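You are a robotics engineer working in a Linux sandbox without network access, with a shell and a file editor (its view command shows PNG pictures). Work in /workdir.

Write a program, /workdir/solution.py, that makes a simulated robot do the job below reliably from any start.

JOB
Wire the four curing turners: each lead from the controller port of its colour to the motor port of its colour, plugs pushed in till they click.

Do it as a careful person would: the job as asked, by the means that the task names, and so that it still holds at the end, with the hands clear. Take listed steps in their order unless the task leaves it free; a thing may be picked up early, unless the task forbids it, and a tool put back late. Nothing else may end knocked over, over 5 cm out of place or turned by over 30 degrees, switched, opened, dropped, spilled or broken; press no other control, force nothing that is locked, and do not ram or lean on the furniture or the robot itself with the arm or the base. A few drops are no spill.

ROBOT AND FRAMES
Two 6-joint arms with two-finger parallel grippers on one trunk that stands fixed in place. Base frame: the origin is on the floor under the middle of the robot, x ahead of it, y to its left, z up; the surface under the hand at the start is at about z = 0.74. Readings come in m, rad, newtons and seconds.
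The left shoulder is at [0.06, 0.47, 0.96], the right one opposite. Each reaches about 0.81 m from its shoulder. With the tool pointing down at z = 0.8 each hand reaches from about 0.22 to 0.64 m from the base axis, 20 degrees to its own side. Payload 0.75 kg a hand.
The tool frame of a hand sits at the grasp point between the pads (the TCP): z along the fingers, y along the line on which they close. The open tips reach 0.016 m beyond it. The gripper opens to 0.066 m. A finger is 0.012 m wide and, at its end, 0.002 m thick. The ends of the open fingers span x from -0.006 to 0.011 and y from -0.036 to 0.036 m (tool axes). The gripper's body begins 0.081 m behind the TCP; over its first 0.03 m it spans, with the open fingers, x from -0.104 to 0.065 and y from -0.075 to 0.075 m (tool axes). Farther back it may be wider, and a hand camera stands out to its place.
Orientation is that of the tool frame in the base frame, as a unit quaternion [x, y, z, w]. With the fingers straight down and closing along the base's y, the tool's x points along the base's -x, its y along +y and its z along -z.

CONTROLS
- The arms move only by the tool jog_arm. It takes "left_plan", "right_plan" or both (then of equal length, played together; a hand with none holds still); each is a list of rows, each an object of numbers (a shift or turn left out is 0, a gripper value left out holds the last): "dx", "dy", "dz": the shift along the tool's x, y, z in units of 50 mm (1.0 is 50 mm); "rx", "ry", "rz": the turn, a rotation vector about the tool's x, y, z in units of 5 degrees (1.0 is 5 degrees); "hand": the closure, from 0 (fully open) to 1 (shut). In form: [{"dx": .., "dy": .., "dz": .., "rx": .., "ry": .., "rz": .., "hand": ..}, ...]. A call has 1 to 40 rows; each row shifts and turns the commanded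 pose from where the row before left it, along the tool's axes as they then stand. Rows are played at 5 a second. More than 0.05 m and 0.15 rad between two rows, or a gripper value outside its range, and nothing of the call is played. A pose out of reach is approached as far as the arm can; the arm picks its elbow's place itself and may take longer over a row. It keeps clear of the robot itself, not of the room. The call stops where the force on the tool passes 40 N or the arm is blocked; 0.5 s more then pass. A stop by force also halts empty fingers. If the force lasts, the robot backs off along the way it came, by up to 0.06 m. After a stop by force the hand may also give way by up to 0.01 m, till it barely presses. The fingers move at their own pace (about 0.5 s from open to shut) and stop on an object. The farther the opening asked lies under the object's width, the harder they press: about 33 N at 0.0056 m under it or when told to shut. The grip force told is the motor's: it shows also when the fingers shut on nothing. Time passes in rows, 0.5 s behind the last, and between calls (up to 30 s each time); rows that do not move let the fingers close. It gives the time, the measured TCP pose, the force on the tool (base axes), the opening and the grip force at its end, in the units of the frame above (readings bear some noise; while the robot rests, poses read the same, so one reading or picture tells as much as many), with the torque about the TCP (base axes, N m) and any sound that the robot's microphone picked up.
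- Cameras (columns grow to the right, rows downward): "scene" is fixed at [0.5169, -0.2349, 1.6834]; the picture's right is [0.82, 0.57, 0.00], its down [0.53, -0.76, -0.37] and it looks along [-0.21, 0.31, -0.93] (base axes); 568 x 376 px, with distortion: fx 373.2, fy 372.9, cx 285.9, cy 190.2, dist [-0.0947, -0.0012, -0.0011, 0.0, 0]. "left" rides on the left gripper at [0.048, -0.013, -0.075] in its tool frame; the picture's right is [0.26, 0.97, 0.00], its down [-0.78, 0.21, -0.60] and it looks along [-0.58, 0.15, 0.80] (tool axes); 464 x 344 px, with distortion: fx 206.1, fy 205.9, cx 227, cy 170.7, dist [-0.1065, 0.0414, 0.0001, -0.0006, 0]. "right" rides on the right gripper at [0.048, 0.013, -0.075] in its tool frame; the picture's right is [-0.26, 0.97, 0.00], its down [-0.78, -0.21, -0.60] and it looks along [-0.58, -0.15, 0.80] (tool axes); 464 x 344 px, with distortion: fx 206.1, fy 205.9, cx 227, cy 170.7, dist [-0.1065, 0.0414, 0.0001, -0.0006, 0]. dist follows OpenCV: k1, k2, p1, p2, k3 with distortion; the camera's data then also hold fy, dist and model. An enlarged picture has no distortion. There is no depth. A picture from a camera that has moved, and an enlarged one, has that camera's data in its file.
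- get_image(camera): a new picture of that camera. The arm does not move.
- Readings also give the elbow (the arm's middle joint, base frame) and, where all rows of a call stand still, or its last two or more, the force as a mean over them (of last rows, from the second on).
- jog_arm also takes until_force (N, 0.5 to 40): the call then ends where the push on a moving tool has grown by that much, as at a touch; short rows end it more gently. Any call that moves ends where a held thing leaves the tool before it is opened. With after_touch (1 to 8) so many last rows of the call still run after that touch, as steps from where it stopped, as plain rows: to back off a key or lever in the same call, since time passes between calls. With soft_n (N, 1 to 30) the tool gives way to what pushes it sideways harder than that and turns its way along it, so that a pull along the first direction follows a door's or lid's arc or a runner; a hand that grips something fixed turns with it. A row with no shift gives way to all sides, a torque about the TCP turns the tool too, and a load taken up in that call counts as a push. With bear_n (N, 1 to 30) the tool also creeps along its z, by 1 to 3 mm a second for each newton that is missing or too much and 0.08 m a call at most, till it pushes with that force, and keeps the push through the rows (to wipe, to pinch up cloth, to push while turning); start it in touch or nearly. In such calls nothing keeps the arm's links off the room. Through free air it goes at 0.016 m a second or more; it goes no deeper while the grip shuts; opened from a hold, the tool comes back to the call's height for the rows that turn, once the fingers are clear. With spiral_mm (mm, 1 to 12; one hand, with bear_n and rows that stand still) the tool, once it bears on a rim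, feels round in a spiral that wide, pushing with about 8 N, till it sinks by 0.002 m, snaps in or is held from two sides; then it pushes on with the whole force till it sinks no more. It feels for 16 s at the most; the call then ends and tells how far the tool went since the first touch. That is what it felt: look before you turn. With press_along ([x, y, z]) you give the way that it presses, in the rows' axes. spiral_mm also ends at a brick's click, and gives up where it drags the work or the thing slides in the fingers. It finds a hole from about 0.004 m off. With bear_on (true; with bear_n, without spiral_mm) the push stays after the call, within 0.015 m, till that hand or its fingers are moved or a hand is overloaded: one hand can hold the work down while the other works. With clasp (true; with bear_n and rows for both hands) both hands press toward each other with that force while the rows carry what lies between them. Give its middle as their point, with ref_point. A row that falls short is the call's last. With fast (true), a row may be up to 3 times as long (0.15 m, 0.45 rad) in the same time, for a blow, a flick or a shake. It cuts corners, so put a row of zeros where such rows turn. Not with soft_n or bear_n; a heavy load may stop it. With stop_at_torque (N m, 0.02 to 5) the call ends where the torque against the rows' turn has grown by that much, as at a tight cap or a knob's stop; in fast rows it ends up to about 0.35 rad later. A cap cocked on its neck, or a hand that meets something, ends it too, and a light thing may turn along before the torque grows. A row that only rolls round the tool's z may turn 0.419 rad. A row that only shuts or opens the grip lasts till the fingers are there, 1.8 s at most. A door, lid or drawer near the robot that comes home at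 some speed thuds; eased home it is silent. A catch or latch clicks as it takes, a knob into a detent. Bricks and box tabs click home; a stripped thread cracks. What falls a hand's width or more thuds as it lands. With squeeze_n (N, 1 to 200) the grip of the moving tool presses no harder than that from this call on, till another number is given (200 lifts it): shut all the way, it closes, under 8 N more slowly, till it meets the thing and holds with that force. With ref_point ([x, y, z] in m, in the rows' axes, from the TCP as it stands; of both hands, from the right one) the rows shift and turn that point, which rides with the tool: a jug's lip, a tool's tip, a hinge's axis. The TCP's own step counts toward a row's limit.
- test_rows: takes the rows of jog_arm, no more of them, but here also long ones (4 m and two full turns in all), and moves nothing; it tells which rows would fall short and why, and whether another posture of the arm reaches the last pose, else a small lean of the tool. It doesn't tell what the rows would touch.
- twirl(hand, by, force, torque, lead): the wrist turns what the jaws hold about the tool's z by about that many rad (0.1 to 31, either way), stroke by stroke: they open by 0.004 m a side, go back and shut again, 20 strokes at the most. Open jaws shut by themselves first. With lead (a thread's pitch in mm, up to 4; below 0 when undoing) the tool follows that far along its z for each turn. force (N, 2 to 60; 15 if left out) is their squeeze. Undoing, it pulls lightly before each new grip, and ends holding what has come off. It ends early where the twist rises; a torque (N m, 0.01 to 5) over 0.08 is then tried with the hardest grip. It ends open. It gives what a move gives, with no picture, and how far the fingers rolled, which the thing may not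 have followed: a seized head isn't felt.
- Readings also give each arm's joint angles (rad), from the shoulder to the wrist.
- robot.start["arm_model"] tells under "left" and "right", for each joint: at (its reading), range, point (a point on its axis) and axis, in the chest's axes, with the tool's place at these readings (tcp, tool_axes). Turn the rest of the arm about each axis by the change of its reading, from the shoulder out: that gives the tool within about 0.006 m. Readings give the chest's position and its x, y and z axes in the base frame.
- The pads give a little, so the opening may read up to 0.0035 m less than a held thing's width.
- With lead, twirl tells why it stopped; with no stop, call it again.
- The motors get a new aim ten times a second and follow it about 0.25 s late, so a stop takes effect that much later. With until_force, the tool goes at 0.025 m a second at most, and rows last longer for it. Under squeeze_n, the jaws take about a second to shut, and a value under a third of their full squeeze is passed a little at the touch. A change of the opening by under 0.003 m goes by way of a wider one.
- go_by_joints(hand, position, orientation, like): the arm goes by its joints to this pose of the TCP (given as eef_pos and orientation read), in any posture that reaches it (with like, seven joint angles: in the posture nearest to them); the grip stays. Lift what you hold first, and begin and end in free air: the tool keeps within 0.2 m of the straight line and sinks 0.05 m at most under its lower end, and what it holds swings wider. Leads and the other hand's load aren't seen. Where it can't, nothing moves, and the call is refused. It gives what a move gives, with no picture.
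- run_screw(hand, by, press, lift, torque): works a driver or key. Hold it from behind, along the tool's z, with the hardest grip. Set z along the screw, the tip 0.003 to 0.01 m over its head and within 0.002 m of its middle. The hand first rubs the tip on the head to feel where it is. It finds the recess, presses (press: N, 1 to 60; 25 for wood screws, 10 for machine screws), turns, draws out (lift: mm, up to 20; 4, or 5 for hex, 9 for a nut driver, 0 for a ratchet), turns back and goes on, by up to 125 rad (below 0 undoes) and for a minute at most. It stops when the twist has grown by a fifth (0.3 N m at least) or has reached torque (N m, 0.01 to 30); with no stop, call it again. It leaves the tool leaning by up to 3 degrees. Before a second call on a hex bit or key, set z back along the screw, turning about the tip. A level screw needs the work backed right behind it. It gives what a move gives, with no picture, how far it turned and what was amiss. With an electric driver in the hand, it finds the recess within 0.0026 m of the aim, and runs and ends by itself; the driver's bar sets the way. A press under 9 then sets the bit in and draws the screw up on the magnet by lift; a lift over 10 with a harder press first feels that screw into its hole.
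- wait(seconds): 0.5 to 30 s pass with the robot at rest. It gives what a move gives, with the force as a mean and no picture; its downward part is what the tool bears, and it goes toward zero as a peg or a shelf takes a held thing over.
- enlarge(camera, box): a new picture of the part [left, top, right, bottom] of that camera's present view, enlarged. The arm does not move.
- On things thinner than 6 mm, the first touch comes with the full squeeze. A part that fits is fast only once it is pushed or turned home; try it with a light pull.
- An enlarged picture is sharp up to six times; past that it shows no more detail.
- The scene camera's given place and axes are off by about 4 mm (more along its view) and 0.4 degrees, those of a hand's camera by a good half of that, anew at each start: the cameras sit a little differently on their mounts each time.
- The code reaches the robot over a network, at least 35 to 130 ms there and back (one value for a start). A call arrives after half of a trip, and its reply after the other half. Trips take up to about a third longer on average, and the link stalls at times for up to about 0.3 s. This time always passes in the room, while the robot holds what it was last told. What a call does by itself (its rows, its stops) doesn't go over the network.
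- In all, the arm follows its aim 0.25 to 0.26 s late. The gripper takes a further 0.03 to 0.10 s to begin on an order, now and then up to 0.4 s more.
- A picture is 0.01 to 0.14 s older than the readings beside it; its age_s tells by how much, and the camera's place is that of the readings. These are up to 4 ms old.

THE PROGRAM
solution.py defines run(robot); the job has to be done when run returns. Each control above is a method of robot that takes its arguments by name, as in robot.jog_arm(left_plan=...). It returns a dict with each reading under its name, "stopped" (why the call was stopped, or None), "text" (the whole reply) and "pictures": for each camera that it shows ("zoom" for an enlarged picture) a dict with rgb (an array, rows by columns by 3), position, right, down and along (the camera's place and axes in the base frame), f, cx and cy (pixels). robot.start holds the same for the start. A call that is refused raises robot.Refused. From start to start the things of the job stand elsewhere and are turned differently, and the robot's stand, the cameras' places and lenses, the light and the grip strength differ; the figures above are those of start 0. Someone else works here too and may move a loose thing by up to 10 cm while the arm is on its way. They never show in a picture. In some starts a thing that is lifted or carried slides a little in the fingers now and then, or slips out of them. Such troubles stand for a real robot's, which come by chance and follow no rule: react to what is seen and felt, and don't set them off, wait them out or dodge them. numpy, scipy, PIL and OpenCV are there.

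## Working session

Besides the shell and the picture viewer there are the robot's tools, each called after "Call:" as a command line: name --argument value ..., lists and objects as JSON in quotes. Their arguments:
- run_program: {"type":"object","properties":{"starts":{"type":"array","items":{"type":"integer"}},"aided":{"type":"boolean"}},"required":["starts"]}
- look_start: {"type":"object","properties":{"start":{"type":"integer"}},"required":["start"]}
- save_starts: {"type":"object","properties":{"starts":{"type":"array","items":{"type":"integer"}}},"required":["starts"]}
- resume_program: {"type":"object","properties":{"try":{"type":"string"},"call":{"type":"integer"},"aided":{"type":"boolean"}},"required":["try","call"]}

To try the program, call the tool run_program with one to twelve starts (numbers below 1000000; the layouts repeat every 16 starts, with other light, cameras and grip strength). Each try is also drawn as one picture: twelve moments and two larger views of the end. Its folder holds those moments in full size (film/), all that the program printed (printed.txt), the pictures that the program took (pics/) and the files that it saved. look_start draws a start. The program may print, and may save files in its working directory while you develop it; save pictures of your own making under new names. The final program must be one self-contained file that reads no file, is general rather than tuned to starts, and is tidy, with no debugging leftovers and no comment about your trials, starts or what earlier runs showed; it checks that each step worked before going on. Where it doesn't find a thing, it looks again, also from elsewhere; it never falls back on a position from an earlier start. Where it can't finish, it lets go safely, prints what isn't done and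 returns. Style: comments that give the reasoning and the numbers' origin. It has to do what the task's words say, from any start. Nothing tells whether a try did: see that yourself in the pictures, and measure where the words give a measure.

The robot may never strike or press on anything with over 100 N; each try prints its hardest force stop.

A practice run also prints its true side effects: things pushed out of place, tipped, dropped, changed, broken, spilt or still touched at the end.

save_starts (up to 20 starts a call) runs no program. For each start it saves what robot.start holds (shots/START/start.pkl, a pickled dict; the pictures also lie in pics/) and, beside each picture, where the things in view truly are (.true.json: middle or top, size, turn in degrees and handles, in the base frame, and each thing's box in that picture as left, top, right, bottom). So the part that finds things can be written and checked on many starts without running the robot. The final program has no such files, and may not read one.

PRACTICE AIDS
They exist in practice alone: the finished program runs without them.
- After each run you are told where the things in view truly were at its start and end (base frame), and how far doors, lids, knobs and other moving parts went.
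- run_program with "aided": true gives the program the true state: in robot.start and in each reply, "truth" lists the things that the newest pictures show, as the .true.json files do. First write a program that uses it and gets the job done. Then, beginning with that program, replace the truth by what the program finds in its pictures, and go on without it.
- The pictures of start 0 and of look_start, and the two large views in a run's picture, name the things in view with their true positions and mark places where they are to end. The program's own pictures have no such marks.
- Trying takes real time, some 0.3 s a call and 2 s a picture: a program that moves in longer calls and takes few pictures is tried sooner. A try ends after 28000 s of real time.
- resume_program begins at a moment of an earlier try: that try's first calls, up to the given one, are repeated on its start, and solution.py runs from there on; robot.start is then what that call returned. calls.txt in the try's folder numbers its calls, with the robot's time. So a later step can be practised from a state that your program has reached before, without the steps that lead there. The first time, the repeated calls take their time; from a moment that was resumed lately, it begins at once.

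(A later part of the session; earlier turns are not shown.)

```bash
cd /workdir && cat p2_vision.py
```

```text
# ---------------------------------------------------------------- pictures

# Hue and its tolerance (degrees) and the least saturation, once the table is balanced to white.
# Yellow and brass lie only 13 degrees apart, so their bands are narrow.
PAINT = {'red': (1, 14, 0.40), 'yellow': (52, 8, 0.42), 'green': (131, 28, 0.33),
         'blue': (214, 16, 0.36), 'brass': (35, 9, 0.33)}


def white_gain(rgb):
    """Channel gains that make the brightest pale surface, the table, neutral."""
    rgb = rgb.reshape(-1, 3).astype(np.float32)
    value = rgb.max(1)
    pale = (value - rgb.min(1) < 0.3 * value) & (value < 250)
    white = np.median(rgb[pale & (value >= np.percentile(value[pale], 85))], axis=0)
    return white.mean() / white


def camera_pose(picture):
    axes = np.column_stack([picture['right'], picture['down'], picture['along']])
    return frame(picture['position'], Rotation.from_matrix(axes).as_matrix())


class View:
    """A white-balanced pinhole picture with its camera's pose."""

    def __init__(self, picture, gain):
        rgb = np.ascontiguousarray(picture['rgb'])
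        self.f, self.centre = picture['f'], np.array([picture['cx'], picture['cy']])
        self.matrix = np.array([[self.f, 0, self.centre[0]], [0, self.f, self.centre[1]], [0, 0, 1]])
        if 'dist' in picture:
            rgb = cv2.undistort(rgb, self.matrix, np.array(picture['dist'], float))
        self.rgb = rgb.astype(np.float32) * np.float32(gain)
        self.size = np.array(rgb.shape[1::-1])
        self.pose = camera_pose(picture)
        self.hsv = cv2.cvtColor(cv2.GaussianBlur(self.rgb, (0, 0), 0.6), cv2.COLOR_RGB2HSV)
        self.fields = {}

    def paint(self, colour, pale=False):
        """How much each pixel has this colour, from 0 to 1, in light and shadow alike."""
        if (colour, pale) not in self.fields:
            hue, tolerance, least = PAINT[colour]
            least *= 0.58 if pale else 1
            off = np.abs((self.hsv[..., 0] - hue + 180) % 360 - 180)
            # The floor under the brightness keeps the grain of the black fingers from counting.
            saturation = self.hsv[..., 1] * self.hsv[..., 2] / (self.hsv[..., 2] + 6)
            self.fields[colour, pale] = np.float32(np.clip(0.5 + 1.2 * (tolerance - off) / tolerance, 0, 1)
                                                   * np.clip(0.5 + 1.4 * (saturation - least) / least, 0, 1))
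        return self.fields[colour, pale]

    def other_paint(self, colour):
        return np.max([self.paint(other) for other in COLOURS if other != colour], axis=0)

    def label_paint(self, colour, width):
        """The same with a label's lettering, up to this many pixels wide, filled in."""
        if colour == 'yellow':
            # Green blurs into brass by way of yellow; such fringes are thin.
            field = cv2.morphologyEx(self.paint(colour), cv2.MORPH_OPEN, np.ones((3, 3)))
        else:
            # White lettering makes a blurred label paler.
            field = self.paint(colour, pale=True)
        return cv2.morphologyEx(field, cv2.MORPH_CLOSE, cv2.getStructuringElement(cv2.MORPH_ELLIPSE, (width, width)))

    def local(self, points):
        return (np.asarray(points) - self.pose[:3, 3]) @ self.pose[:3, :3]

    def project(self, points):
        local = self.local(points)
        return self.centre + self.f * local[..., :2] / np.maximum(local[..., 2:], 0.01)

    def scale(self, point):
        """Pixels per metre at this point."""
        return self.f / max(self.local(point)[2], 0.01)

    def on_plane(self, pixels, height):
        """Where the rays through these pixels meet a level plane."""
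        flat = (np.asarray(pixels, float) - self.centre) / self.f
        rays = np.concatenate([flat, np.ones_like(flat[..., :1])], -1) @ self.pose[:3, :3].T
        return self.pose[:3, 3] + rays * (height - self.pose[2, 3]) / np.minimum(rays[..., 2:], -1e-3)

    def shows(self, pixels, margin=0):
        return np.all((pixels >= margin) & (pixels <= self.size - 1 - margin), axis=-1)


def sample(image, pixels):
    """The image's values at an array of pixel places, rows by columns by 2."""
    return cv2.remap(image, np.float32(pixels), None, cv2.INTER_LINEAR, borderMode=cv2.BORDER_REPLICATE)


def find_edges(view, field, pixels, normals, reach, gap=2.5):
    """How far along its normal each outline point is from the place where the field falls.

    The field tells which edge is meant. The place is then taken halfway between the plain
    colours on both sides, since a hue or saturation step lies off the true edge in a blurred picture.
    Returns the distances in pixels and a weight for each.
    """
    step = 0.5
    lag = int(round(gap / step))
    span = int(np.ceil(reach / step)) + 2 * lag
    along = np.arange(-span, span + 1) * step
    tangents = normals[:, ::-1] * [1, -1]
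    grid = pixels[:, None] + along[None, :, None] * normals[:, None]
    grids = [grid + shift * tangents[:, None] for shift in (-1, 0, 1)]
    amount = np.mean([sample(field, g) for g in grids], axis=0)
    rgb = np.mean([sample(view.rgb, g) for g in grids], axis=0)
    inner = slice(2 * lag, -2 * lag)
    fall = (np.roll(amount, lag, 1) - np.roll(amount, -lag, 1))[:, inner]
    change = np.linalg.norm(np.roll(rgb, 2, 1) - np.roll(rgb, -2, 1), axis=2)[:, inner]
    score = np.maximum(fall, 0) * np.sqrt(change) * (1 - 0.4 * (along[inner] / (reach + step)) ** 2)
    best = score.argmax(1)
    rows = np.arange(len(pixels))
    window = rgb[rows[:, None], (best + 2 * lag)[:, None] + np.arange(-lag, lag + 1)]
    contrast = window[:, 0] - window[:, -1]
    strength = np.linalg.norm(contrast, axis=1)
    share = np.einsum('nkc,nc->nk', window - window[:, -1:], contrast) / (strength[:, None] ** 2 + 1e-6)
    offset = along[best + 2 * lag] + step * (np.clip(share, 0, 1).sum(1) - 0.5 - lag)
    weight = np.clip((fall[rows, best] - 0.08) / 0.25, 0, 1) * np.clip((strength - 4) / 12, 0, 1)
    return offset, weight * view.shows(pixels + offset[:, None] * normals, gap)


def best_shift(field, pixels, normals, reach, band):
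    """The shift of a whole outline that best has the field inside it and not outside, and its score."""
    pad = int(np.ceil(reach + band)) + 2
    soft = cv2.GaussianBlur(field, (0, 0), max(0.5 * band, 0.5))
    soft = cv2.copyMakeBorder(soft, pad, pad, pad, pad, cv2.BORDER_REPLICATE)
    reach = int(reach)
    total = np.zeros((2 * reach + 1,) * 2, np.float32)
    seen = np.all((pixels >= 0) & (pixels < field.shape[::-1]), axis=1)
    for pixel, normal in zip(pixels[seen], normals[seen]):
        inside, outside = (soft[v:v + 2 * reach + 1, u:u + 2 * reach + 1] for u, v in
                           np.rint([pixel - band * normal, pixel + band * normal]).astype(int) + pad - reach)
        total += np.maximum(inside - outside, -0.2)
    v, u = np.unravel_index(total.argmax(), total.shape)
    return np.array([u - reach, v - reach], float), total[v, u] / max(seen.sum(), 1)


def shifted(view, pose, shift):
    """The pose moved across the line of sight by so many pixels."""
    return frame(view.pose[:3, :2] @ shift / view.scale(pose[:3, 3])) @ pose


def fit_pose(view, measure, pose, prior, spread, reaches):
    """Fit a pose to edges, near a prior with this spread (shift and turn in the thing's axes).

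    measure(pose, reach) gives outline points in the thing's frame, their normals in the picture,
    the pixels where their edges were found, and weights. Returns the pose and the share of the
    outline that lies on an edge.
    """
    spread = np.asarray(spread, float)
    for reach in reaches:
        points, normals, found, weight = measure(pose, reach)
        if np.count_nonzero(weight) < 8:
            return pose, 0.0
        slack = max(0.5, 0.25 * reach)

        def misfit(candidate):
            return np.sum((view.project(carry(candidate, points)) - found) * normals, axis=1)

        for _ in range(4):
            error = misfit(pose)
            slope = np.column_stack([(misfit(pose @ nudge(1e-5 * axis)) - error) / 1e-5 for axis in np.eye(6)])
            # Neighbouring points err alike, so the whole outline counts as 30 points at the most.
            trust = weight / (1 + (error / slack) ** 2) ** 2 / slack ** 2 * min(1, 30 / len(points))
            stiffness = slope.T @ (slope * trust[:, None]) + np.diag(spread ** -2)
            pull = slope.T @ (trust * error) + between(prior, pose) / spread ** 2
            pose = pose @ nudge(-np.linalg.solve(stiffness, pull))
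    return pose, float(np.mean((weight > 0.2) & (np.abs(misfit(pose)) < 1.2)))


def outward(view, pose, points, directions):
    """Unit normals in the picture for outline points of a port's face, given their outward directions."""
    base = view.project(carry(pose, points))
    tangents = view.project(carry(pose, points + 1e-4 * np.cross([1, 0, 0], directions))) - base
    normals = tangents[:, ::-1] * [1, -1] / np.linalg.norm(tangents, axis=1, keepdims=True)
    away = view.project(carry(pose, points + 1e-4 * directions)) - base
    return base, normals * np.sign(np.sum(normals * away, axis=1))[:, None]


# ---------------------------------------------------------------- ports

def label_outline():
    """Points along the label's four edges in the port's frame, with their outward directions."""
    points, directions = [], []
    for axis, count in ((0, 8), (1, 14)):
        for sign in (-1, 1):
            edge = np.zeros((count, 2))
            edge[:, axis], edge[:, 1 - axis] = sign, np.linspace(-0.85, 0.85, count)
            points.append(edge * LABEL_SIZE / 2 + [0, LABEL_RISE])
            directions.append(np.tile(sign * np.eye(2)[axis], (count, 1)))
    return (np.insert(np.vstack(part), 0, 0, axis=1) for part in (points, directions))


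LABEL_POINTS, LABEL_DIRECTIONS = label_outline()
LABEL_CORNERS = np.array([[0, y * LABEL_SIZE[0] / 2, LABEL_RISE + z * LABEL_SIZE[1] / 2]
                          for y, z in ((1, 1), (-1, 1), (-1, -1), (1, -1))])
PORT_MARKS = np.vstack([LABEL_CORNERS, np.zeros(3)])
RIM = np.array([[0, np.cos(a), np.sin(a)] for a in np.linspace(0, 2 * np.pi, 16, endpoint=False)])


def find_hole(view, pose, reach):
    """The shift in pixels from the expected hole to a round patch unlike its surround, and its contrast.

    The hole is shiny and mirrors whatever faces it, so any colour counts that differs from the
    face in the same way all round.
    """
    steps = np.arange(-np.ceil(reach), np.ceil(reach) + 0.1, 0.5 if reach < 6 else 1.0)
    shifts = np.stack(np.meshgrid(steps, steps), -1).reshape(-1, 2)
    log = np.log(cv2.GaussianBlur(view.rgb, (0, 0), 0.7) + 12)
    inside, outside = (sample(log, view.project(carry(pose, RIM * HOLE_RADIUS * size)) + shifts[:, None])
                       for size in (0.68, 1.35))
    step = inside - outside
    usual = step.mean(1)
    agree = np.einsum('nkc,nc->nk', step, usual) / (np.linalg.norm(usual, axis=1, keepdims=True) + 1e-6)
    score = np.sort(agree, axis=1)[:, 2:8].mean(1) / np.sqrt(3)
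    return shifts[score.argmax()], float(score.max())


def hole_edges(view, pose, shift):
    """The rim's points, normals, found pixels and weights for a hole lying this far from its pose."""
    points = RIM * HOLE_RADIUS
    pixels, normals = outward(view, pose, points, RIM)
    pixels = pixels + shift
    radius = HOLE_RADIUS * view.scale(pose[:3, 3])
    middle = view.project(pose[:3, 3]) + shift
    core = sample(view.rgb, (middle + 0.6 * (pixels - middle))[None])[0].mean(0)
    face = np.median(sample(view.rgb, (middle + 1.5 * (pixels - middle))[None])[0], axis=0)
    field = np.clip((view.rgb - face) @ (core - face) / (np.sum((core - face) ** 2) + 1), 0, 1)
    offset, weight = find_edges(view, np.float32(field), pixels, normals, max(1, 0.2 * radius),
                                np.clip(0.4 * radius, 1, 2.5))
    return points, normals, pixels + offset[:, None] * normals, weight


def fit_port(view, colour, guess, spread, search=0.0, with_hole=True):
    """Fit a port's label and hole, looked for within 'search' metres of the guess.

    Returns the pose, the share of the label's outline found and the hole's contrast (0 if unseen).
    """
    scale = view.scale(guess[:3, 3])
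    field = view.label_paint(colour, 2 * int(1.3 * MM * scale) + 3)
    gap = np.clip(1.2 * MM * scale, 1.0, 2.5)
    pose = guess
    if search:
        shift, _ = best_shift(field, *outward(view, pose, LABEL_POINTS, LABEL_DIRECTIONS),
                              search * scale, max(1.0, 1.2 * MM * scale))
        pose = shifted(view, pose, shift)

    def label(pose, reach):
        pixels, normals = outward(view, pose, LABEL_POINTS, LABEL_DIRECTIONS)
        offset, weight = find_edges(view, field, pixels, normals, reach, gap)
        return LABEL_POINTS, normals, pixels + offset[:, None] * normals, weight

    reaches = [max(1.5, size * MM * scale) for size in (2.5, 1.5, 0.8, 0.4)]
    pose, share = fit_pose(view, label, pose, guess, spread, reaches)
    if not with_hole or not view.shows(view.project(pose[:3, 3]), HOLE_RADIUS * scale):
        return pose, share, 0.0
    shift, contrast = find_hole(view, pose, max(3.0, 2.5 * MM * scale))
    if contrast < 0.05:
        return pose, share, 0.0
    hole = hole_edges(view, pose, shift)

    def both(pose, reach):
        return [np.concatenate(pair) for pair in zip(label(pose, reach), hole)]

    pose, _ = fit_pose(view, both, pose, guess, spread, [max(reaches[0], 4 * np.linalg.norm(shift)), 3, 1.5])
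    return pose, share, contrast


def blobs(mask, least):
    contours, _ = cv2.findContours(mask.astype(np.uint8), cv2.RETR_EXTERNAL, cv2.CHAIN_APPROX_NONE)
    return [c[:, 0].astype(float) for c in contours if cv2.contourArea(c) >= least]


def under_label(view, outline):
    """Where the hole would lie if this outline in the picture were a label's."""
    return view.on_plane(outline.mean(0), PORT_Z + LABEL_RISE) - [0, 0, LABEL_RISE]


def label_guess(view, contour):
    """The upright port whose label would have this outline, or None if it is no such rectangle."""
    hull = cv2.convexHull(np.float32(contour))
    quad = cv2.approxPolyN(hull, 4).reshape(-1, 2) if len(hull) > 4 else hull.reshape(-1, 2)
    if len(quad) != 4 or cv2.contourArea(np.float32(contour)) < 0.6 * cv2.contourArea(quad):
        return None
    start = under_label(view, quad)
    expected = view.project(carry(level(start, 0), LABEL_CORNERS))
    orders = [np.roll(q, k, axis=0) for q in (quad, quad[::-1]) for k in range(4)]
    quad = min(orders, key=lambda q: np.sum((q - expected) ** 2))

    def misfit(x):
        corners = view.project(carry(level(x[:3], x[3]), LABEL_CORNERS))
        return np.r_[(corners - quad).ravel(), (x[2] - PORT_Z) / 0.02, x[3] / (15 * DEG)]

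    result = least_squares(misfit, np.r_[start, 0], x_scale=[0.01, 0.01, 0.01, 0.2], max_nfev=20)
    if np.abs(result.fun[:8]).max() > 1.5 + 0.12 * np.linalg.norm(quad[0] - quad[1]):
        return None
    return level(result.x[:3], result.x[3])


def find_ports(view):
    """All ports in plain sight, as (name, pose); a name is (colour, 'motor' or 'controller')."""
    ports = {}
    for colour in COLOURS:
        for contour in blobs(view.label_paint(colour, 7) > 0.45, 200):
            rough = level(under_label(view, contour), 0)
            if not view.shows(contour, 2).all() or distance(rough, view.pose) > 0.6:
                continue
            guess = label_guess(view, contour)
            # A lead mirrored in the brass can run into a label and spoil its outline.
            guess, search = (rough, 0.015) if guess is None else (guess, 0)
            pose, share, contrast = fit_port(view, colour, guess, [0.03] * 3 + [5 * DEG, 5 * DEG, 12 * DEG], search)
            # A label lying on top of a box, or a plug, fits no upright face with a hole at port height.
            if share < 0.7 or contrast < 0.08 or abs(pose[2, 3] - PORT_Z) > 0.05 or pose[2, 2] < np.cos(14 * DEG):
                continue
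            around = sample(view.hsv, view.project(carry(pose, RIM * 3 * HOLE_RADIUS))[None])[0]
            brass = np.mean(around[:, 1] * around[:, 2] > 0.3 * (around[:, 2] + 15))
            if 0.25 < brass < 0.7:
                continue
            name = (colour, 'motor' if brass > 0.5 else 'controller')
            if name not in ports or share > ports[name][1]:
                ports[name] = (pose, share)
    return {name: pose for name, (pose, _) in ports.items()}


# ---------------------------------------------------------------- plugs

def plug_parts():
    """Points on the plug's rounded body and on its boot; each part is convex."""
    angles = np.linspace(0, np.pi / 2, 5)
    corner = np.unique(np.round([[np.cos(a) * np.cos(e), np.sin(a) * np.cos(e), np.sin(e)]
                                 for a in angles for e in angles], 9), axis=0)
    corner = BODY / 2 + BODY_ROUNDING * (corner - 1)
    body = np.vstack([corner * [i, j, k] for i in (-1, 1) for j in (-1, 1) for k in (-1, 1)])
    boot = np.vstack([RIM * radius - [BODY[0] / 2 + back, 0, 0]
                      for radius, back in zip(BOOT_RADII, (0, BOOT_LENGTH))])
    return body, boot


PLUG_PARTS = plug_parts()


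def tipped(pose, pitch=0.0, roll=0.0):
    """A plug's pose with its nose tipped down, then rolled about the barrel."""
    return pose @ nudge([0, 0, 0, 0, pitch, 0]) @ nudge([0, 0, 0, roll, 0, 0])


def plug_outline(view, pose):
    """Points on the outline of a plug's coloured parts, in its frame, and their normals in the picture."""
    hulls = []
    for part in PLUG_PARTS:
        pixels = np.float32(view.project(carry(pose, part)))
        order = cv2.convexHull(pixels, returnPoints=False)[:, 0]
        hulls.append((part[order], pixels[order]))
    all_points, all_normals = [], []
    for (points, pixels), (_, other), count in zip(hulls, hulls[::-1], (72, 28)):
        sides = np.roll(pixels, -1, 0) - pixels
        lengths = np.linalg.norm(sides, axis=1) + 1e-9
        ends = np.cumsum(lengths)
        places = (np.arange(count) + 0.5) * ends[-1] / count
        side = np.searchsorted(ends, places)
        share = (1 - (ends[side] - places) / lengths[side])[:, None]
        keep = np.array([cv2.pointPolygonTest(other, tuple(map(float, pixel)), True) < -0.3 * MM * view.scale(
            pose[:3, 3]) for pixel in pixels[side] + share * sides[side]])
        points = points[side] * (1 - share) + np.roll(points, -1, 0)[side] * share
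        # The boot's far end runs into the cable and shows no edge.
        keep &= points[:, 0] > -BODY[0] / 2 - BOOT_LENGTH + 0.5 * MM
        all_points.append(points[keep])
        all_normals.append((sides[side, ::-1] * [1, -1] / lengths[side, None])[keep])
    return np.vstack(all_points), np.vstack(all_normals)


def match_plug(view, colour, guesses, search):
    """These poses, each shifted by up to 'search' metres to where its outline suits best; the best come first."""
    matches = []
    for guess in guesses:
        scale = view.scale(guess[:3, 3])
        points, normals = plug_outline(view, guess)
        shift, score = best_shift(view.paint(colour), view.project(carry(guess, points)), normals,
                                  search * scale, max(1.0, 1.5 * MM * scale))
        matches.append((score, shifted(view, guess, shift)))
    return [pose for _, pose in sorted(matches, key=lambda match: -match[0])]


def fit_plug(view, colour, pose, prior, spread, hidden=None):
    """Fit a plug's outline but for the points that 'hidden' tells; returns the pose and the share found."""
    scale = view.scale(pose[:3, 3])
    others = view.other_paint(colour)

    def measure(pose, reach):
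        points, normals = plug_outline(view, pose)
        pixels = view.project(carry(pose, points))
        # Another lead may lie over it, but not over most of it.
        keep = sample(others, (pixels - MM * scale * normals)[None])[0] < 0.5
        keep |= keep.mean() < 0.6
        if hidden:
            keep &= ~hidden(carry(pose, points))
        points, normals, pixels = points[keep], normals[keep], pixels[keep]
        offset, weight = find_edges(view, view.paint(colour), pixels, normals, reach,
                                    np.clip(0.8 * MM * scale, 1, 2.5))
        return points, normals, pixels + offset[:, None] * normals, weight

    reaches = [max(1.5, size * MM * scale) for size in (3, 2, 1.2, 0.7, 0.5)]
    return fit_pose(view, measure, pose, prior, spread, reaches)
```

```bash
cd /workdir && cat p3_motion.py
```

```text
# ---------------------------------------------------------------- arms

# From the arm's model: the left shoulder, the wrist's centre and the length of upper arm and forearm.
SHOULDER = np.array([0.06, 0.47, 0.96])
WRIST_BEHIND_TCP = 0.2
LIMB = 0.303
# The arm is straight at 0.605 m from shoulder to wrist, and steers the worse the nearer it comes to that.
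EASY_STRETCH, FULL_STRETCH = 0.55, 0.585
OPEN_WIDTH = 0.066
# N m per rad, alike for all joints: the torque read against how far each joint trails its order.
JOINT_STIFFNESS = 80


def plan_rows(start, goals, stride):
    """Rows that lead in straight lines from one pose through the others; a row may turn by 0.15 rad at the most."""
    rows = []
    for goal in goals:
        way = between(start, goal)
        count = int(max(1, np.ceil(np.linalg.norm(way[:3]) / stride), np.ceil(np.linalg.norm(way[3:]) / 0.13)))
        for i in range(count):
            shift = Rotation.from_rotvec(way[3:] * i / count).inv().apply(way[:3] / count)
            values = np.r_[shift / 0.05, way[3:] / count / (5 * DEG)]
            rows.append(dict(zip(('dx', 'dy', 'dz', 'rx', 'ry', 'rz'), map(float, values))))
        start = goal
    return rows


def joint_twists(side, tool):
    """How the tool shifts and turns with each of the six joints, the elbow being up."""
    shoulder, tcp, fingers = SHOULDER * [1, side, 1], tool[:3, 3], tool[:3, 2]
    wrist = tcp - WRIST_BEHIND_TCP * fingers
    line = wrist - shoulder
    pitch = unit(np.cross([0, 0, 1], line))
    elbow = shoulder + line / 2 + np.sqrt(max(LIMB ** 2 - line @ line / 4, 0)) * unit(np.cross(line, pitch))
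    forearm = unit(wrist - elbow)
    axes = np.array([[0, 0, 1], pitch, pitch, forearm, unit(np.cross(fingers, forearm)), fingers])
    return np.vstack([np.cross(axes, tcp - np.array([shoulder, shoulder, elbow, wrist, wrist, wrist])).T, axes.T])


def twisted(pose, twist):
    """The pose shifted and turned about its own origin, in the base's axes."""
    return frame(pose[:3, 3] + twist[:3], nudge(twist)[:3, :3] @ pose[:3, :3])


class Arm:
    """One arm with its camera. Poses are as believed: the readings with the joints' zero errors taken out."""

    def __init__(self, robot, name):
        self.robot, self.name, self.side = robot, name, SIDE[name]
        self.zeros = np.zeros(6)
        # How far along the tool's y the pads' middle is seen to lie from the TCP.
        self.pad_offset = 0.0
        self.clicks = self.pops = 0
        self.note(robot.start)
        picture = robot.start['pictures'][name]
        self.mount = self.given_mount = np.linalg.inv(self.read) @ camera_pose(picture)
        self.gain = white_gain(picture['rgb'])
        self.lens = picture

    def note(self, reply):
        self.read = frame(reply[self.name + '_eef_pos'],
                          Rotation.from_quat(reply[self.name + '_orientation']).as_matrix())
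        self.force = np.array(reply[self.name + '_force'])
        self.width = reply[self.name + '_grip_width']
        return self.listen(reply)

    def listen(self, reply):
        """A plug snaps as it goes home and pops as it is pulled out."""
        heard = ' '.join(line for line in reply['text'].splitlines() if line.startswith('heard'))
        self.clicks += heard.count('snap')
        self.pops += heard.count('pop')
        return reply

    @property
    def pose(self):
        return twisted(self.read, joint_twists(self.side, self.read) @ self.zeros)

    def reading(self, pose):
        """What the arm reads when its tool is at this pose."""
        read = pose
        for _ in range(3):
            read = twisted(pose, -joint_twists(self.side, read) @ self.zeros)
        return read

    def wrist(self, tool):
        """Where the wrist would lie from the shoulder for this pose of the tool."""
        return tool[:3, 3] - WRIST_BEHIND_TCP * tool[:3, 2] - SHOULDER * [1, self.side, 1]

    def stretch(self, tool):
        return np.linalg.norm(self.wrist(tool))

    def within_reach(self, tool, pivot):
        """The pose, swung about a point toward the shoulder as far as it takes to reach it with ease."""
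        line = pivot - SHOULDER * [1, self.side, 1]
        axis = unit(np.cross(line - self.wrist(tool), line))
        swing = frame(pivot) @ nudge([0, 0, 0, *axis * 2 * DEG]) @ frame(-pivot)
        while self.stretch(tool) > EASY_STRETCH and self.stretch(swing @ tool) < self.stretch(tool):
            tool = swing @ tool
        return tool

    def twist(self, tool):
        """The hand's heading from the line to the shoulder; the wrist rolls 175 degrees either way."""
        wrist = self.wrist(tool)
        return wrap(np.arctan2(-tool[1, 0], -tool[0, 0]) - np.arctan2(wrist[1], wrist[0]))

    def rows(self, goals, stride):
        way = [self.pose]
        for goal in goals:
            turn = self.twist(way[-1]) - self.twist(goal)
            if abs(turn) > 120 * DEG:
                # The shortest turn might lead through the end of the wrist's range.
                way.append(level((way[-1] + goal)[:3, 3] / 2, turn / 2) @ frame(rotation=goal[:3, :3]))
            way.append(goal)
        return plan_rows(self.read, [self.reading(goal) for goal in way[1:]], stride)

    def jog(self, rows, **options):
        for first in range(0, len(rows), 40):
            reply = self.note(self.robot.jog_arm(**{self.name + '_plan': rows[first:first + 40]}, **options))
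            if reply['stopped']:
                break
        return reply

    def move(self, *goals, width=None, stride=0.03, rest=1, **options):
        """Go through these poses; a last row at rest lets the arm catch up before a picture."""
        rows = self.rows(goals, stride) + [{'dx': 0.0} for _ in range(rest)]
        if width is not None:
            rows[0]['hand'] = 1 - width / OPEN_WIDTH
        return self.jog(rows, **options)

    def creep(self, goal, way, point=(0, 0, 0), rest=0):
        """A short step along a way that puts a point of the tool on its line to the goal.

        A joint that has to turn round sticks for up to 1.5 degrees, so the step is made only of turns
        that go on in the joints' own directions; the tool's angle and its progress give way instead.
        """
        pose = self.pose
        here = carry(pose, point)
        twists = joint_twists(self.side, self.read)
        twists *= np.sign(np.linalg.solve(twists, [*way, 0, 0, 0]))
        weigh = np.eye(3) - 0.7 * np.outer(way, way)
        shifts = twists[:3] + np.cross(twists[3:].T, here - pose[:3, 3]).T
        miss = np.r_[weigh @ (carry(goal, point) - here), 0.03 * turn_of(goal @ np.linalg.inv(pose))]
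        turns, _ = nnls(np.vstack([weigh @ shifts, 0.03 * twists[3:]]), miss)
        self.move(twisted(pose, twists @ turns), rest=rest)

    def press(self, way, force):
        """Press along a way, harder and harder up to a force, and ease off; tells whether it ended with a click.

        The stretched arm is ten times softer across its reach than along it, so a straight order would press
        askew and jam a barrel. Each joint is ordered ahead by what it gives under a force along the way.
        """
        start, clicks = self.read, self.clicks
        twists = joint_twists(self.side, start)
        # Each row adds 2 N, and 0.7 mm for the plug's own travel.
        step = twists @ twists[:3].T @ way * 2 / JOINT_STIFFNESS + np.r_[0.7 * MM * way, 0, 0, 0]
        step = np.linalg.inv(start) @ twisted(start, step)
        aims = [start @ np.linalg.matrix_power(step, count) for count in range(force // 2 + 1)]
        for first, last in pairwise((0, *range(6, len(aims), 2))):
            stopped = self.jog(plan_rows(aims[first], aims[first + 1:last + 1], 0.04) + [{'dx': 0.0}])['stopped']
            if stopped or self.clicks > clicks:
                break
        # A stop takes the push back by itself.
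        if not stopped:
            went = frame(0.6 * way * (way @ (self.read - start)[:3, 3]))
            self.jog(plan_rows(aims[last], [went @ aim for aim in aims[last - 2::-2]], 0.04))
        return self.clicks > clicks

    def grip(self, width):
        return self.jog([{'hand': 1 - width / OPEN_WIDTH}])

    def shifted(self, shift):
        return frame(shift) @ self.pose

    def look(self, box):
        """An enlarged view of a box in the picture of the hand's camera."""
        reply = self.listen(self.robot.enlarge(camera=self.name, box=[int(v) for v in box]))
        view = View(reply['pictures']['zoom'], self.gain)
        self.read = view.pose @ np.linalg.inv(self.given_mount)
        view.pose = self.pose @ self.mount
        return view

    def look_at(self, points, margin):
        """An enlarged view of these points with a margin in metres."""
        local = carry(np.linalg.inv(self.pose @ self.mount), np.atleast_2d(points))
        return self.look(box_around(self.lens, local, margin))


def box_around(lens, local, margin):
    """The box in a camera's picture around points given in its frame."""
    depth = np.maximum(local[:, 2:], 0.03)
    flat = local[:, :2] / depth
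    square = np.minimum(np.sum(flat ** 2, axis=1, keepdims=True), 2)
    flat = flat * (1 + lens['dist'][0] * square + lens['dist'][1] * square ** 2)
    pixels = [lens['cx'], lens['cy']] + lens['f'] * flat
    size = np.array(lens['rgb'].shape[1::-1])
    low = np.clip((pixels - lens['f'] * margin / depth).min(0), 0, size - 40)
    high = np.clip((pixels + lens['f'] * margin / depth).max(0), low + 40, size)
    return np.r_[low, high]


def move_both(arms, goals):
    """Both hands go to their goals at once, opening on the way."""
    plans = {name: arms[name].rows([goal], 0.04) for name, goal in goals.items()}
    length = min(40, max(map(len, plans.values())) + 2)
    robot = next(iter(arms.values())).robot
    plans = {name + '_plan': (rows + [{'dx': 0.0}] * length)[:length] for name, rows in plans.items()}
    reply = robot.jog_arm(**{key: [dict(rows[0], hand=0.0)] + rows[1:] for key, rows in plans.items()})
    for arm in arms.values():
        arm.note(reply)


# ---------------------------------------------------------------- survey

Sighting = namedtuple('Sighting', 'arm read name rays')


def calibrate(arms, sightings):
    """Solve for the ports' poses, the joints' zero errors and the cameras' seats together.

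    A sighting holds the rays, in the camera's axes, to a label's corners and its hole. The ports stand
    upright at one height and nearly in one row, which shows how each camera truly leans.
    """
    names = sorted({s.name for s in sightings})
    hands = list(arms.values())
    twists = [joint_twists(s.arm.side, s.read) for s in sightings]

    def unpack(x):
        row, own, errors = np.split(x, [2, 2 + 3 * len(names)])
        own = own.reshape(-1, 3)
        line = level([row[0], 0, PORT_Z], row[1])
        return {name: line @ level([p[0], p[1], 0], p[2]) for name, p in zip(names, own)}, own, errors.reshape(2, 12)

    def misses(x):
        """By how many millimetres each ray passes its mark."""
        poses, _, errors = unpack(x)
        mounts = [arm.given_mount @ nudge(error[6:]) for arm, error in zip(hands, errors)]
        for s, twist in zip(sightings, twists):
            hand = hands.index(s.arm)
            camera = twisted(s.read, twist @ errors[hand, :6]) @ mounts[hand]
            local = (carry(poses[s.name], PORT_MARKS) - camera[:3, 3]) @ camera[:3, :3]
            yield (local[:, :2] - s.rays * local[:, 2:]).ravel() / MM

    def misfit(x, trust):
        _, own, errors = unpack(x)
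        # The readings are said to be some millimetres off at the fingertips, so the joints' errors partly cancel there.
        tips = [(twist @ errors[hands.index(s.arm), :6])[:3] / (8 * MM) for s, twist in zip(sightings, twists)]
        # The other spreads are the described ones: 2 to 6 degrees at the hand, 2.5 mm and 0.25 degrees at its camera.
        return np.concatenate([t * miss for t, miss in zip(trust, misses(x))] + [
            own[:, 0] / (1 * MM), own[:, 2] / (0.5 * DEG), np.ravel(tips) * np.sqrt(2 / len(tips)),
            (errors / np.repeat([1.2 * DEG, 3.5 * DEG, 2.5 * MM, 0.25 * DEG], 3)).ravel()])

    def rough(s):
        camera = s.read @ s.arm.given_mount
        ray = camera[:3, :3] @ [*s.rays[4], 1]
        return camera[:3, 3] + ray * (PORT_Z - camera[2, 3]) / ray[2]

    places = [np.median([rough(s) for s in sightings if s.name == name], axis=0) for name in names]
    x = np.r_[np.median(places, axis=0)[0], 0, np.ravel([[0, place[1], 0] for place in places]), np.zeros(24)]
    trust = np.full(len(sightings), 0.2)
    # Tighten step by step, and let sightings that disagree with the rest count less and less.
    for slack in (6, 2, 1, 0.6, 0.6):
        x = least_squares(misfit, x, args=(trust,), x_scale='jac', max_nfev=5).x
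        off = np.array([np.sqrt(np.mean(miss ** 2)) for miss in misses(x)])
        trust = 1 / slack / (1 + (off / slack) ** 2)
    poses, _, errors = unpack(x)
    for arm, error in zip(hands, errors):
        arm.zeros, arm.mount = error[:6], arm.given_mount @ nudge(error[6:])
    return {s.name: poses[s.name] for s, miss in zip(sightings, off) if miss < 1.5}


def facing_down(arm, position, lean, roll=0.0):
    """A pose for looking; the camera sits rolled by 15 degrees, and turning against that levels its picture."""
    return tool_pose(position, 0, lean, roll) @ nudge([0, 0, 0, 0, 0, 15 * DEG * arm.side])


def parking(arm):
    """High and near the robot, out of the other arm's way."""
    return facing_down(arm, [0.29, 0.2 * arm.side, 1.10], 15 * DEG)


def survey_ports(arms):
    """Find the eight ports and calibrate the arms on them."""
    sightings, ports = [], {}
    # Each round looks from other places: (x, how far to the arm's own side, z, lean).
    rounds = [[(0.37, 0.02, 0.92, 45), (0.39, 0.22, 0.94, 35)],
              [(0.40, 0.10, 0.88, 45), (0.40, 0.30, 0.88, 45)],
              [(0.33, -0.04, 0.93, 50), (0.35, 0.15, 0.95, 38)]]
    for stops in rounds:
        for arm in arms.values():
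            for x, y, z, lean in stops:
                arm.move(facing_down(arm, [x, y * arm.side, z], lean * DEG), stride=0.04, rest=2)
                # Three overlapping boxes cover the part of the picture that the fingers leave free.
                for left in (20, 147, 274):
                    view = arm.look([left, 5, left + 170, 132])
                    for name, pose in find_ports(view).items():
                        rays = (view.project(carry(pose, PORT_MARKS)) - view.centre) / view.f
                        sightings.append(Sighting(arm, arm.read, name, rays))
            arm.move(parking(arm), stride=0.04, rest=0)
        if all(len({s.name for s in sightings if s.arm is arm}) >= 3 for arm in arms.values()):
            ports = calibrate(arms, sightings)
            if len(ports) == 2 * len(COLOURS):
                break
    return ports
```

```bash
cd /workdir && cat p4_table.py
```

```text
# ---------------------------------------------------------------- the rig and the table

# The chart's cells are 1 mm; it spans the table before the ports and to the right of the rig.
CHART_CORNER, CHART_CELLS = np.array([0.17, -0.85]), (530, 1350)
CABLE_RADIUS = 2.25 * MM
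CABLE_LENGTH = 0.32
REAR = BODY[0] / 2 + BOOT_LENGTH
# 'share' is how much of its outline was seen; 0 stands for a plug supposed where its cable goes out of sight.
Plug = namedtuple('Plug', 'colour pose share')


class Rig:
    """The row of ports and which of them hold a plug. Its frame has x into the faces and y to the left."""

    def __init__(self, ports):
        self.ports, self.filled = ports, set()
        self.row = level(np.mean([port[:3, 3] for port in ports.values()], axis=0),
                         np.mean([heading_of(port) for port in ports.values()]))
        # A motor's foot reaches 45 mm beyond its port.
        self.right_end = min(map(self.across, ports.values())) - 0.045

    def local(self, points):
        return (points - self.row[:3, 3]) @ self.row[:3, :3]

    def across(self, pose):
        return self.local(pose[:3, 3])[1]

    def spot(self, depth, across, heading=0.0):
        """A plug's pose on the table, this far before the faces and to the left of the rig's middle."""
        return self.row @ level([-depth, across, LYING_Z - self.row[2, 3]], heading)

    def clearance(self, points):
        """How far these points lie before the rig or to its right."""
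        local = self.local(points)
        return np.maximum(-local[..., 0], self.right_end - local[..., 1])

    def seat(self, name):
        """A plug's pose when it is home in this port."""
        return self.ports[name] @ frame([-BODY[0] / 2, 0, 0])

    def seats(self, colour):
        return [self.seat(name) for name in self.filled if name[0] == colour]

    def free_ports(self, colour):
        """From right to left."""
        names = [name for name in self.ports if name[0] == colour and name not in self.filled]
        return sorted(names, key=lambda name: self.across(self.ports[name]))


def cells(points):
    """Chart places, as (column, row), of points in the base frame."""
    return ((np.asarray(points)[..., :2] - CHART_CORNER) / MM)[..., ::-1]


def patch(pose, xs, ys):
    """A level grid of points in this frame, 1 mm apart, over these ranges of its x and y."""
    x, y = np.meshgrid(np.arange(*xs, MM), np.arange(*ys, MM), indexing='ij')
    return carry(pose, np.stack([x, y, 0 * x], -1))


def stamp(image, project, pose, value, margin):
    """Fill a plug's shape in an image, with a margin in pixels."""
    for part in PLUG_PARTS:
        hull = np.int32(np.rint(cv2.convexHull(np.float32(project(carry(pose, part))))))
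        cv2.fillConvexPoly(image, hull, value)
        cv2.polylines(image, [hull], True, value, int(2 * margin) + 1)


def flat(pose, height=None):
    """The pose with its tilt taken out."""
    return level([*pose[:2, 3], pose[2, 3] if height is None else height], heading_of(pose))


def lying_plug(view, colour, place):
    """The plug that best explains a thick patch of colour at this place on the table."""
    guesses = match_plug(view, colour, [level(place, h) for h in np.arange(-180, 180, 15) * DEG], 12 * MM)
    # Only the boot tells its front from its back, so the best guess that points the other way is tried too.
    ways = [guesses[0], next(guess for guess in guesses if guess[:3, 0] @ guesses[0][:3, 0] < -0.9)]
    best = Plug(colour, guesses[0], 0.0)
    # It lies flat, or else across a cable, or on an edge because its own cable is twisted.
    for roll, guess in product([None, 0, 30 * DEG, -30 * DEG], ways):
        if best.share > 0.88 or (roll is not None and best.share < 0.25):
            break
        prior = frame(view.on_plane(view.project(guess[:3, 3]), LYING_Z + 4 * MM * (roll is not None)), guess[:3, :3])
        if roll is None:
            # The arm's height is known to some millimetres only.
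            pose, share = fit_plug(view, colour, prior, prior, [0.01, 0.01, 0.003, 3 * DEG, 4 * DEG, 15 * DEG])
        else:
            prior = tipped(prior, roll=roll)
            pose, share = fit_plug(view, colour, prior, prior, [0.01, 0.01, 0.006, 15 * DEG, 12 * DEG, 15 * DEG])
            share -= 0.08
        if share > best.share:
            best = Plug(colour, pose, share)
    return best


class Chart:
    """The table from above: the loose plugs, where cables and thick things lie, and where wired cables may hang."""

    def __init__(self, views, rig):
        self.rig, self.plugs, self.overhead = rig, [], np.zeros(CHART_CELLS, np.float32)
        self.cables, self.lumps = ({colour: np.zeros(CHART_CELLS, np.float32) for colour in COLOURS} for _ in range(2))
        for view in views:
            self.add(view)
        for plug in self.plugs:
            # What another view shows of a known plug, some millimetres off, is not a second thing.
            stamp(self.lumps[plug.colour], cells, plug.pose, 0, 12)
        self.solid = np.max(list(self.lumps.values()), axis=0)
        for plug in self.plugs:
            stamp(self.solid, cells, plug.pose, 1, 0)
        self.any_cable = np.max(list(self.cables.values()), axis=0)

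    def add(self, view):
        """Lay a view onto the chart, and look for a plug in each thick patch of colour."""
        corners = cells(view.on_plane(view.size * np.array([[0, 0], [0, 1], [1, 0], [1, 1]]), TABLE_Z))
        low = np.clip(corners.min(0)[::-1], 0, np.array(CHART_CELLS) - 20).astype(int)
        high = np.clip(corners.max(0)[::-1], low + 20, CHART_CELLS).astype(int)
        window = np.s_[low[0]:high[0], low[1]:high[1]]
        grid = patch(frame([*CHART_CORNER, LYING_Z]), *np.column_stack([low, high - 0.5]) * MM)
        pixels, cable_pixels = (view.project(grid - [0, 0, sink]) for sink in (0, BODY[2] / 2 - CABLE_RADIUS))
        clearance = self.rig.clearance(grid)
        seen = view.shows(pixels) & (clearance > 2 * MM)
        for colour in COLOURS:
            rest = view.paint(colour).copy()
            for seat in self.rig.seats(colour):
                if view.shows(view.project(seat[:3, 3]), -60):
                    stamp(rest, view.project, seat, 0, 5 * MM * view.scale(seat[:3, 3]))
            mask = np.uint8((sample(rest, pixels) > 0.5) & seen)
            if not self.rig.free_ports(colour):
                # For 0.16 m from the faces a wired cable hangs in the air, anywhere along its line of sight.
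                self.overhead[window] = np.max([self.overhead[window]] + [
                    sample(rest, view.project(grid + [0, 0, z - LYING_Z])) * seen * (clearance < 0.16)
                    for z in np.linspace(TABLE_Z + 0.01, PORT_Z, 6)], axis=0)
            # A cable that lies over a plug is counted as part of it.
            covered = sample(view.other_paint(colour), pixels) > 0.1
            mask |= cv2.morphologyEx(mask, cv2.MORPH_CLOSE, np.ones((9, 9))) & covered
            thickness = cv2.distanceTransform(mask, cv2.DIST_L2, 5)
            # A body is 14.5 mm thick; two cables side by side make 9 mm.
            for _ in range(6 if self.rig.free_ports(colour) else 0):
                cell = np.unravel_index(thickness.argmax(), thickness.shape)
                if thickness[cell] < 4.5:
                    break
                cv2.circle(thickness, (int(cell[1]), int(cell[0])), 12, 0, -1)
                plug = lying_plug(view, colour, grid[cell])
                # A knot of cable fits less than half of a plug's outline.
                if plug.share > 0.55 and self.rig.clearance(plug.pose[:3, 3]) > 4 * MM:
                    self.keep(plug)
                    stamp(rest, view.project, plug.pose, 0, 1.5 * MM * view.scale(plug.pose[:3, 3]))
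                    stamp(thickness, lambda points: cells(points) - low[::-1], plug.pose, 0, 2)
            lumps = cv2.morphologyEx(sample(rest, pixels) * seen, cv2.MORPH_OPEN, np.ones((10, 10)))
            for layer, found in ((self.cables[colour], sample(rest, cable_pixels) * seen), (self.lumps[colour], lumps)):
                layer[window] = np.maximum(layer[window], found)

    def keep(self, plug):
        """Two views of one plug disagree by less than its length; the clearer one counts."""
        twins = [p for p in self.plugs if p.colour == plug.colour and distance(p.pose, plug.pose) < 15 * MM]
        if all(plug.share > twin.share for twin in twins):
            self.plugs = [p for p in self.plugs if not any(p is twin for twin in twins)] + [plug]

    def loose(self, colour):
        """A lead's plugs, one for each of its free ports at the most, from right to left."""
        wanted = len(self.rig.free_ports(colour))
        plugs = sorted((p for p in self.plugs if p.colour == colour), key=lambda p: -p.share)[:wanted]
        if len(plugs) < wanted:
            plugs += self.hidden_end(colour, self.rig.seats(colour) + [p.pose for p in plugs])
        return sorted(plugs, key=lambda p: self.rig.across(p.pose))

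    def hidden_end(self, colour, known):
        """A list with the plug supposed at the cable's far end from the known plug, or an empty one."""
        own = cv2.dilate(np.uint8(self.cables[colour] > 0.3), np.ones((9, 9)))[::3, ::3]
        if not own.any():
            return []
        # It may run on behind another cable for some centimetres.
        track = own | cv2.dilate(own, np.ones((13, 13))) & (self.any_cable[::3, ::3] > 0.3)
        start = cells(carry(known[0], [-REAR, 0, 0])) / 3 if known else np.median(np.argwhere(own), axis=0)[::-1]
        reached = cv2.circle(np.zeros_like(own), tuple(map(int, start)), 15, 1, -1) & own
        fronts = []
        while (front := cv2.dilate(reached, np.ones((3, 3))) & track & ~reached).any():
            reached |= front
            if (front & own).any():
                fronts.append(CHART_CORNER + np.argwhere(front & own) * 3 * MM)
        if len(fronts) < 10:
            return []
        # A front may have several branches; the one nearest to the end counts.
        gaps = [np.linalg.norm(front - fronts[-1][0], axis=1) for front in fronts]
        last, earlier = (fronts[i][gaps[i] < gaps[i].min() + 15 * MM].mean(0) for i in (-2, -8))
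        pose = level([*last, LYING_Z], np.arctan2(*(last - earlier)[::-1])) @ frame([REAR, 0, 0])
        return [Plug(colour, pose, 0.0)]

    @staticmethod
    def area(layer, pose, xs, ys):
        """Square millimetres covered in two strips, at these distances on either side of a frame's x axis."""
        return sum(float(sample(layer, cells(patch(pose, xs, (low + MM / 2, high)))).sum())
                   for low, high in (ys, (-ys[1], -ys[0])))

    def clutter(self, colour):
        """What a plug of this lead should not be laid on."""
        layers = [layer * (0.3 if other == colour else 1) for other, layer in self.cables.items()]
        return np.max(layers + [3 * self.solid, self.overhead], axis=0)

    def crossing(self, colour):
        """Where this lead's cable meets a wired one, or None."""
        places = np.argwhere((self.cables[colour] > 0.5) & (self.overhead > 0.5))
        return CHART_CORNER + places.mean(0) * MM if len(places) > 10 else None

    def follow(self, plug, length):
        """Frames along a plug's cable, 4 mm apart, each heading toward the plug."""
        pose, frames, lost = flat(plug.pose) @ frame([-REAR, 0, 0]), [], 0
        turns = np.array([0, 8, -8, 16, -16, 26, -26]) * DEG
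        for _ in range(int(length / (4 * MM))):
            options = [pose @ level([0, 0, 0], turn) for turn in turns]
            cover = [self.area(self.cables[plug.colour], o, (-13 * MM, -3 * MM), (0, 2 * MM)) / 40 - 0.3 * abs(t)
                     for o, t in zip(options, turns)]
            # Another cable may hide it for some steps.
            lost = lost + 1 if max(cover) < 0.3 else 0
            if lost > 6:
                break
            pose = options[int(np.argmax(cover))] @ frame([-4 * MM, 0, 0])
            frames.append((pose, not lost))
        return [(4 * MM * (i + 1), pose) for i, (pose, seen) in enumerate(frames) if seen]
```

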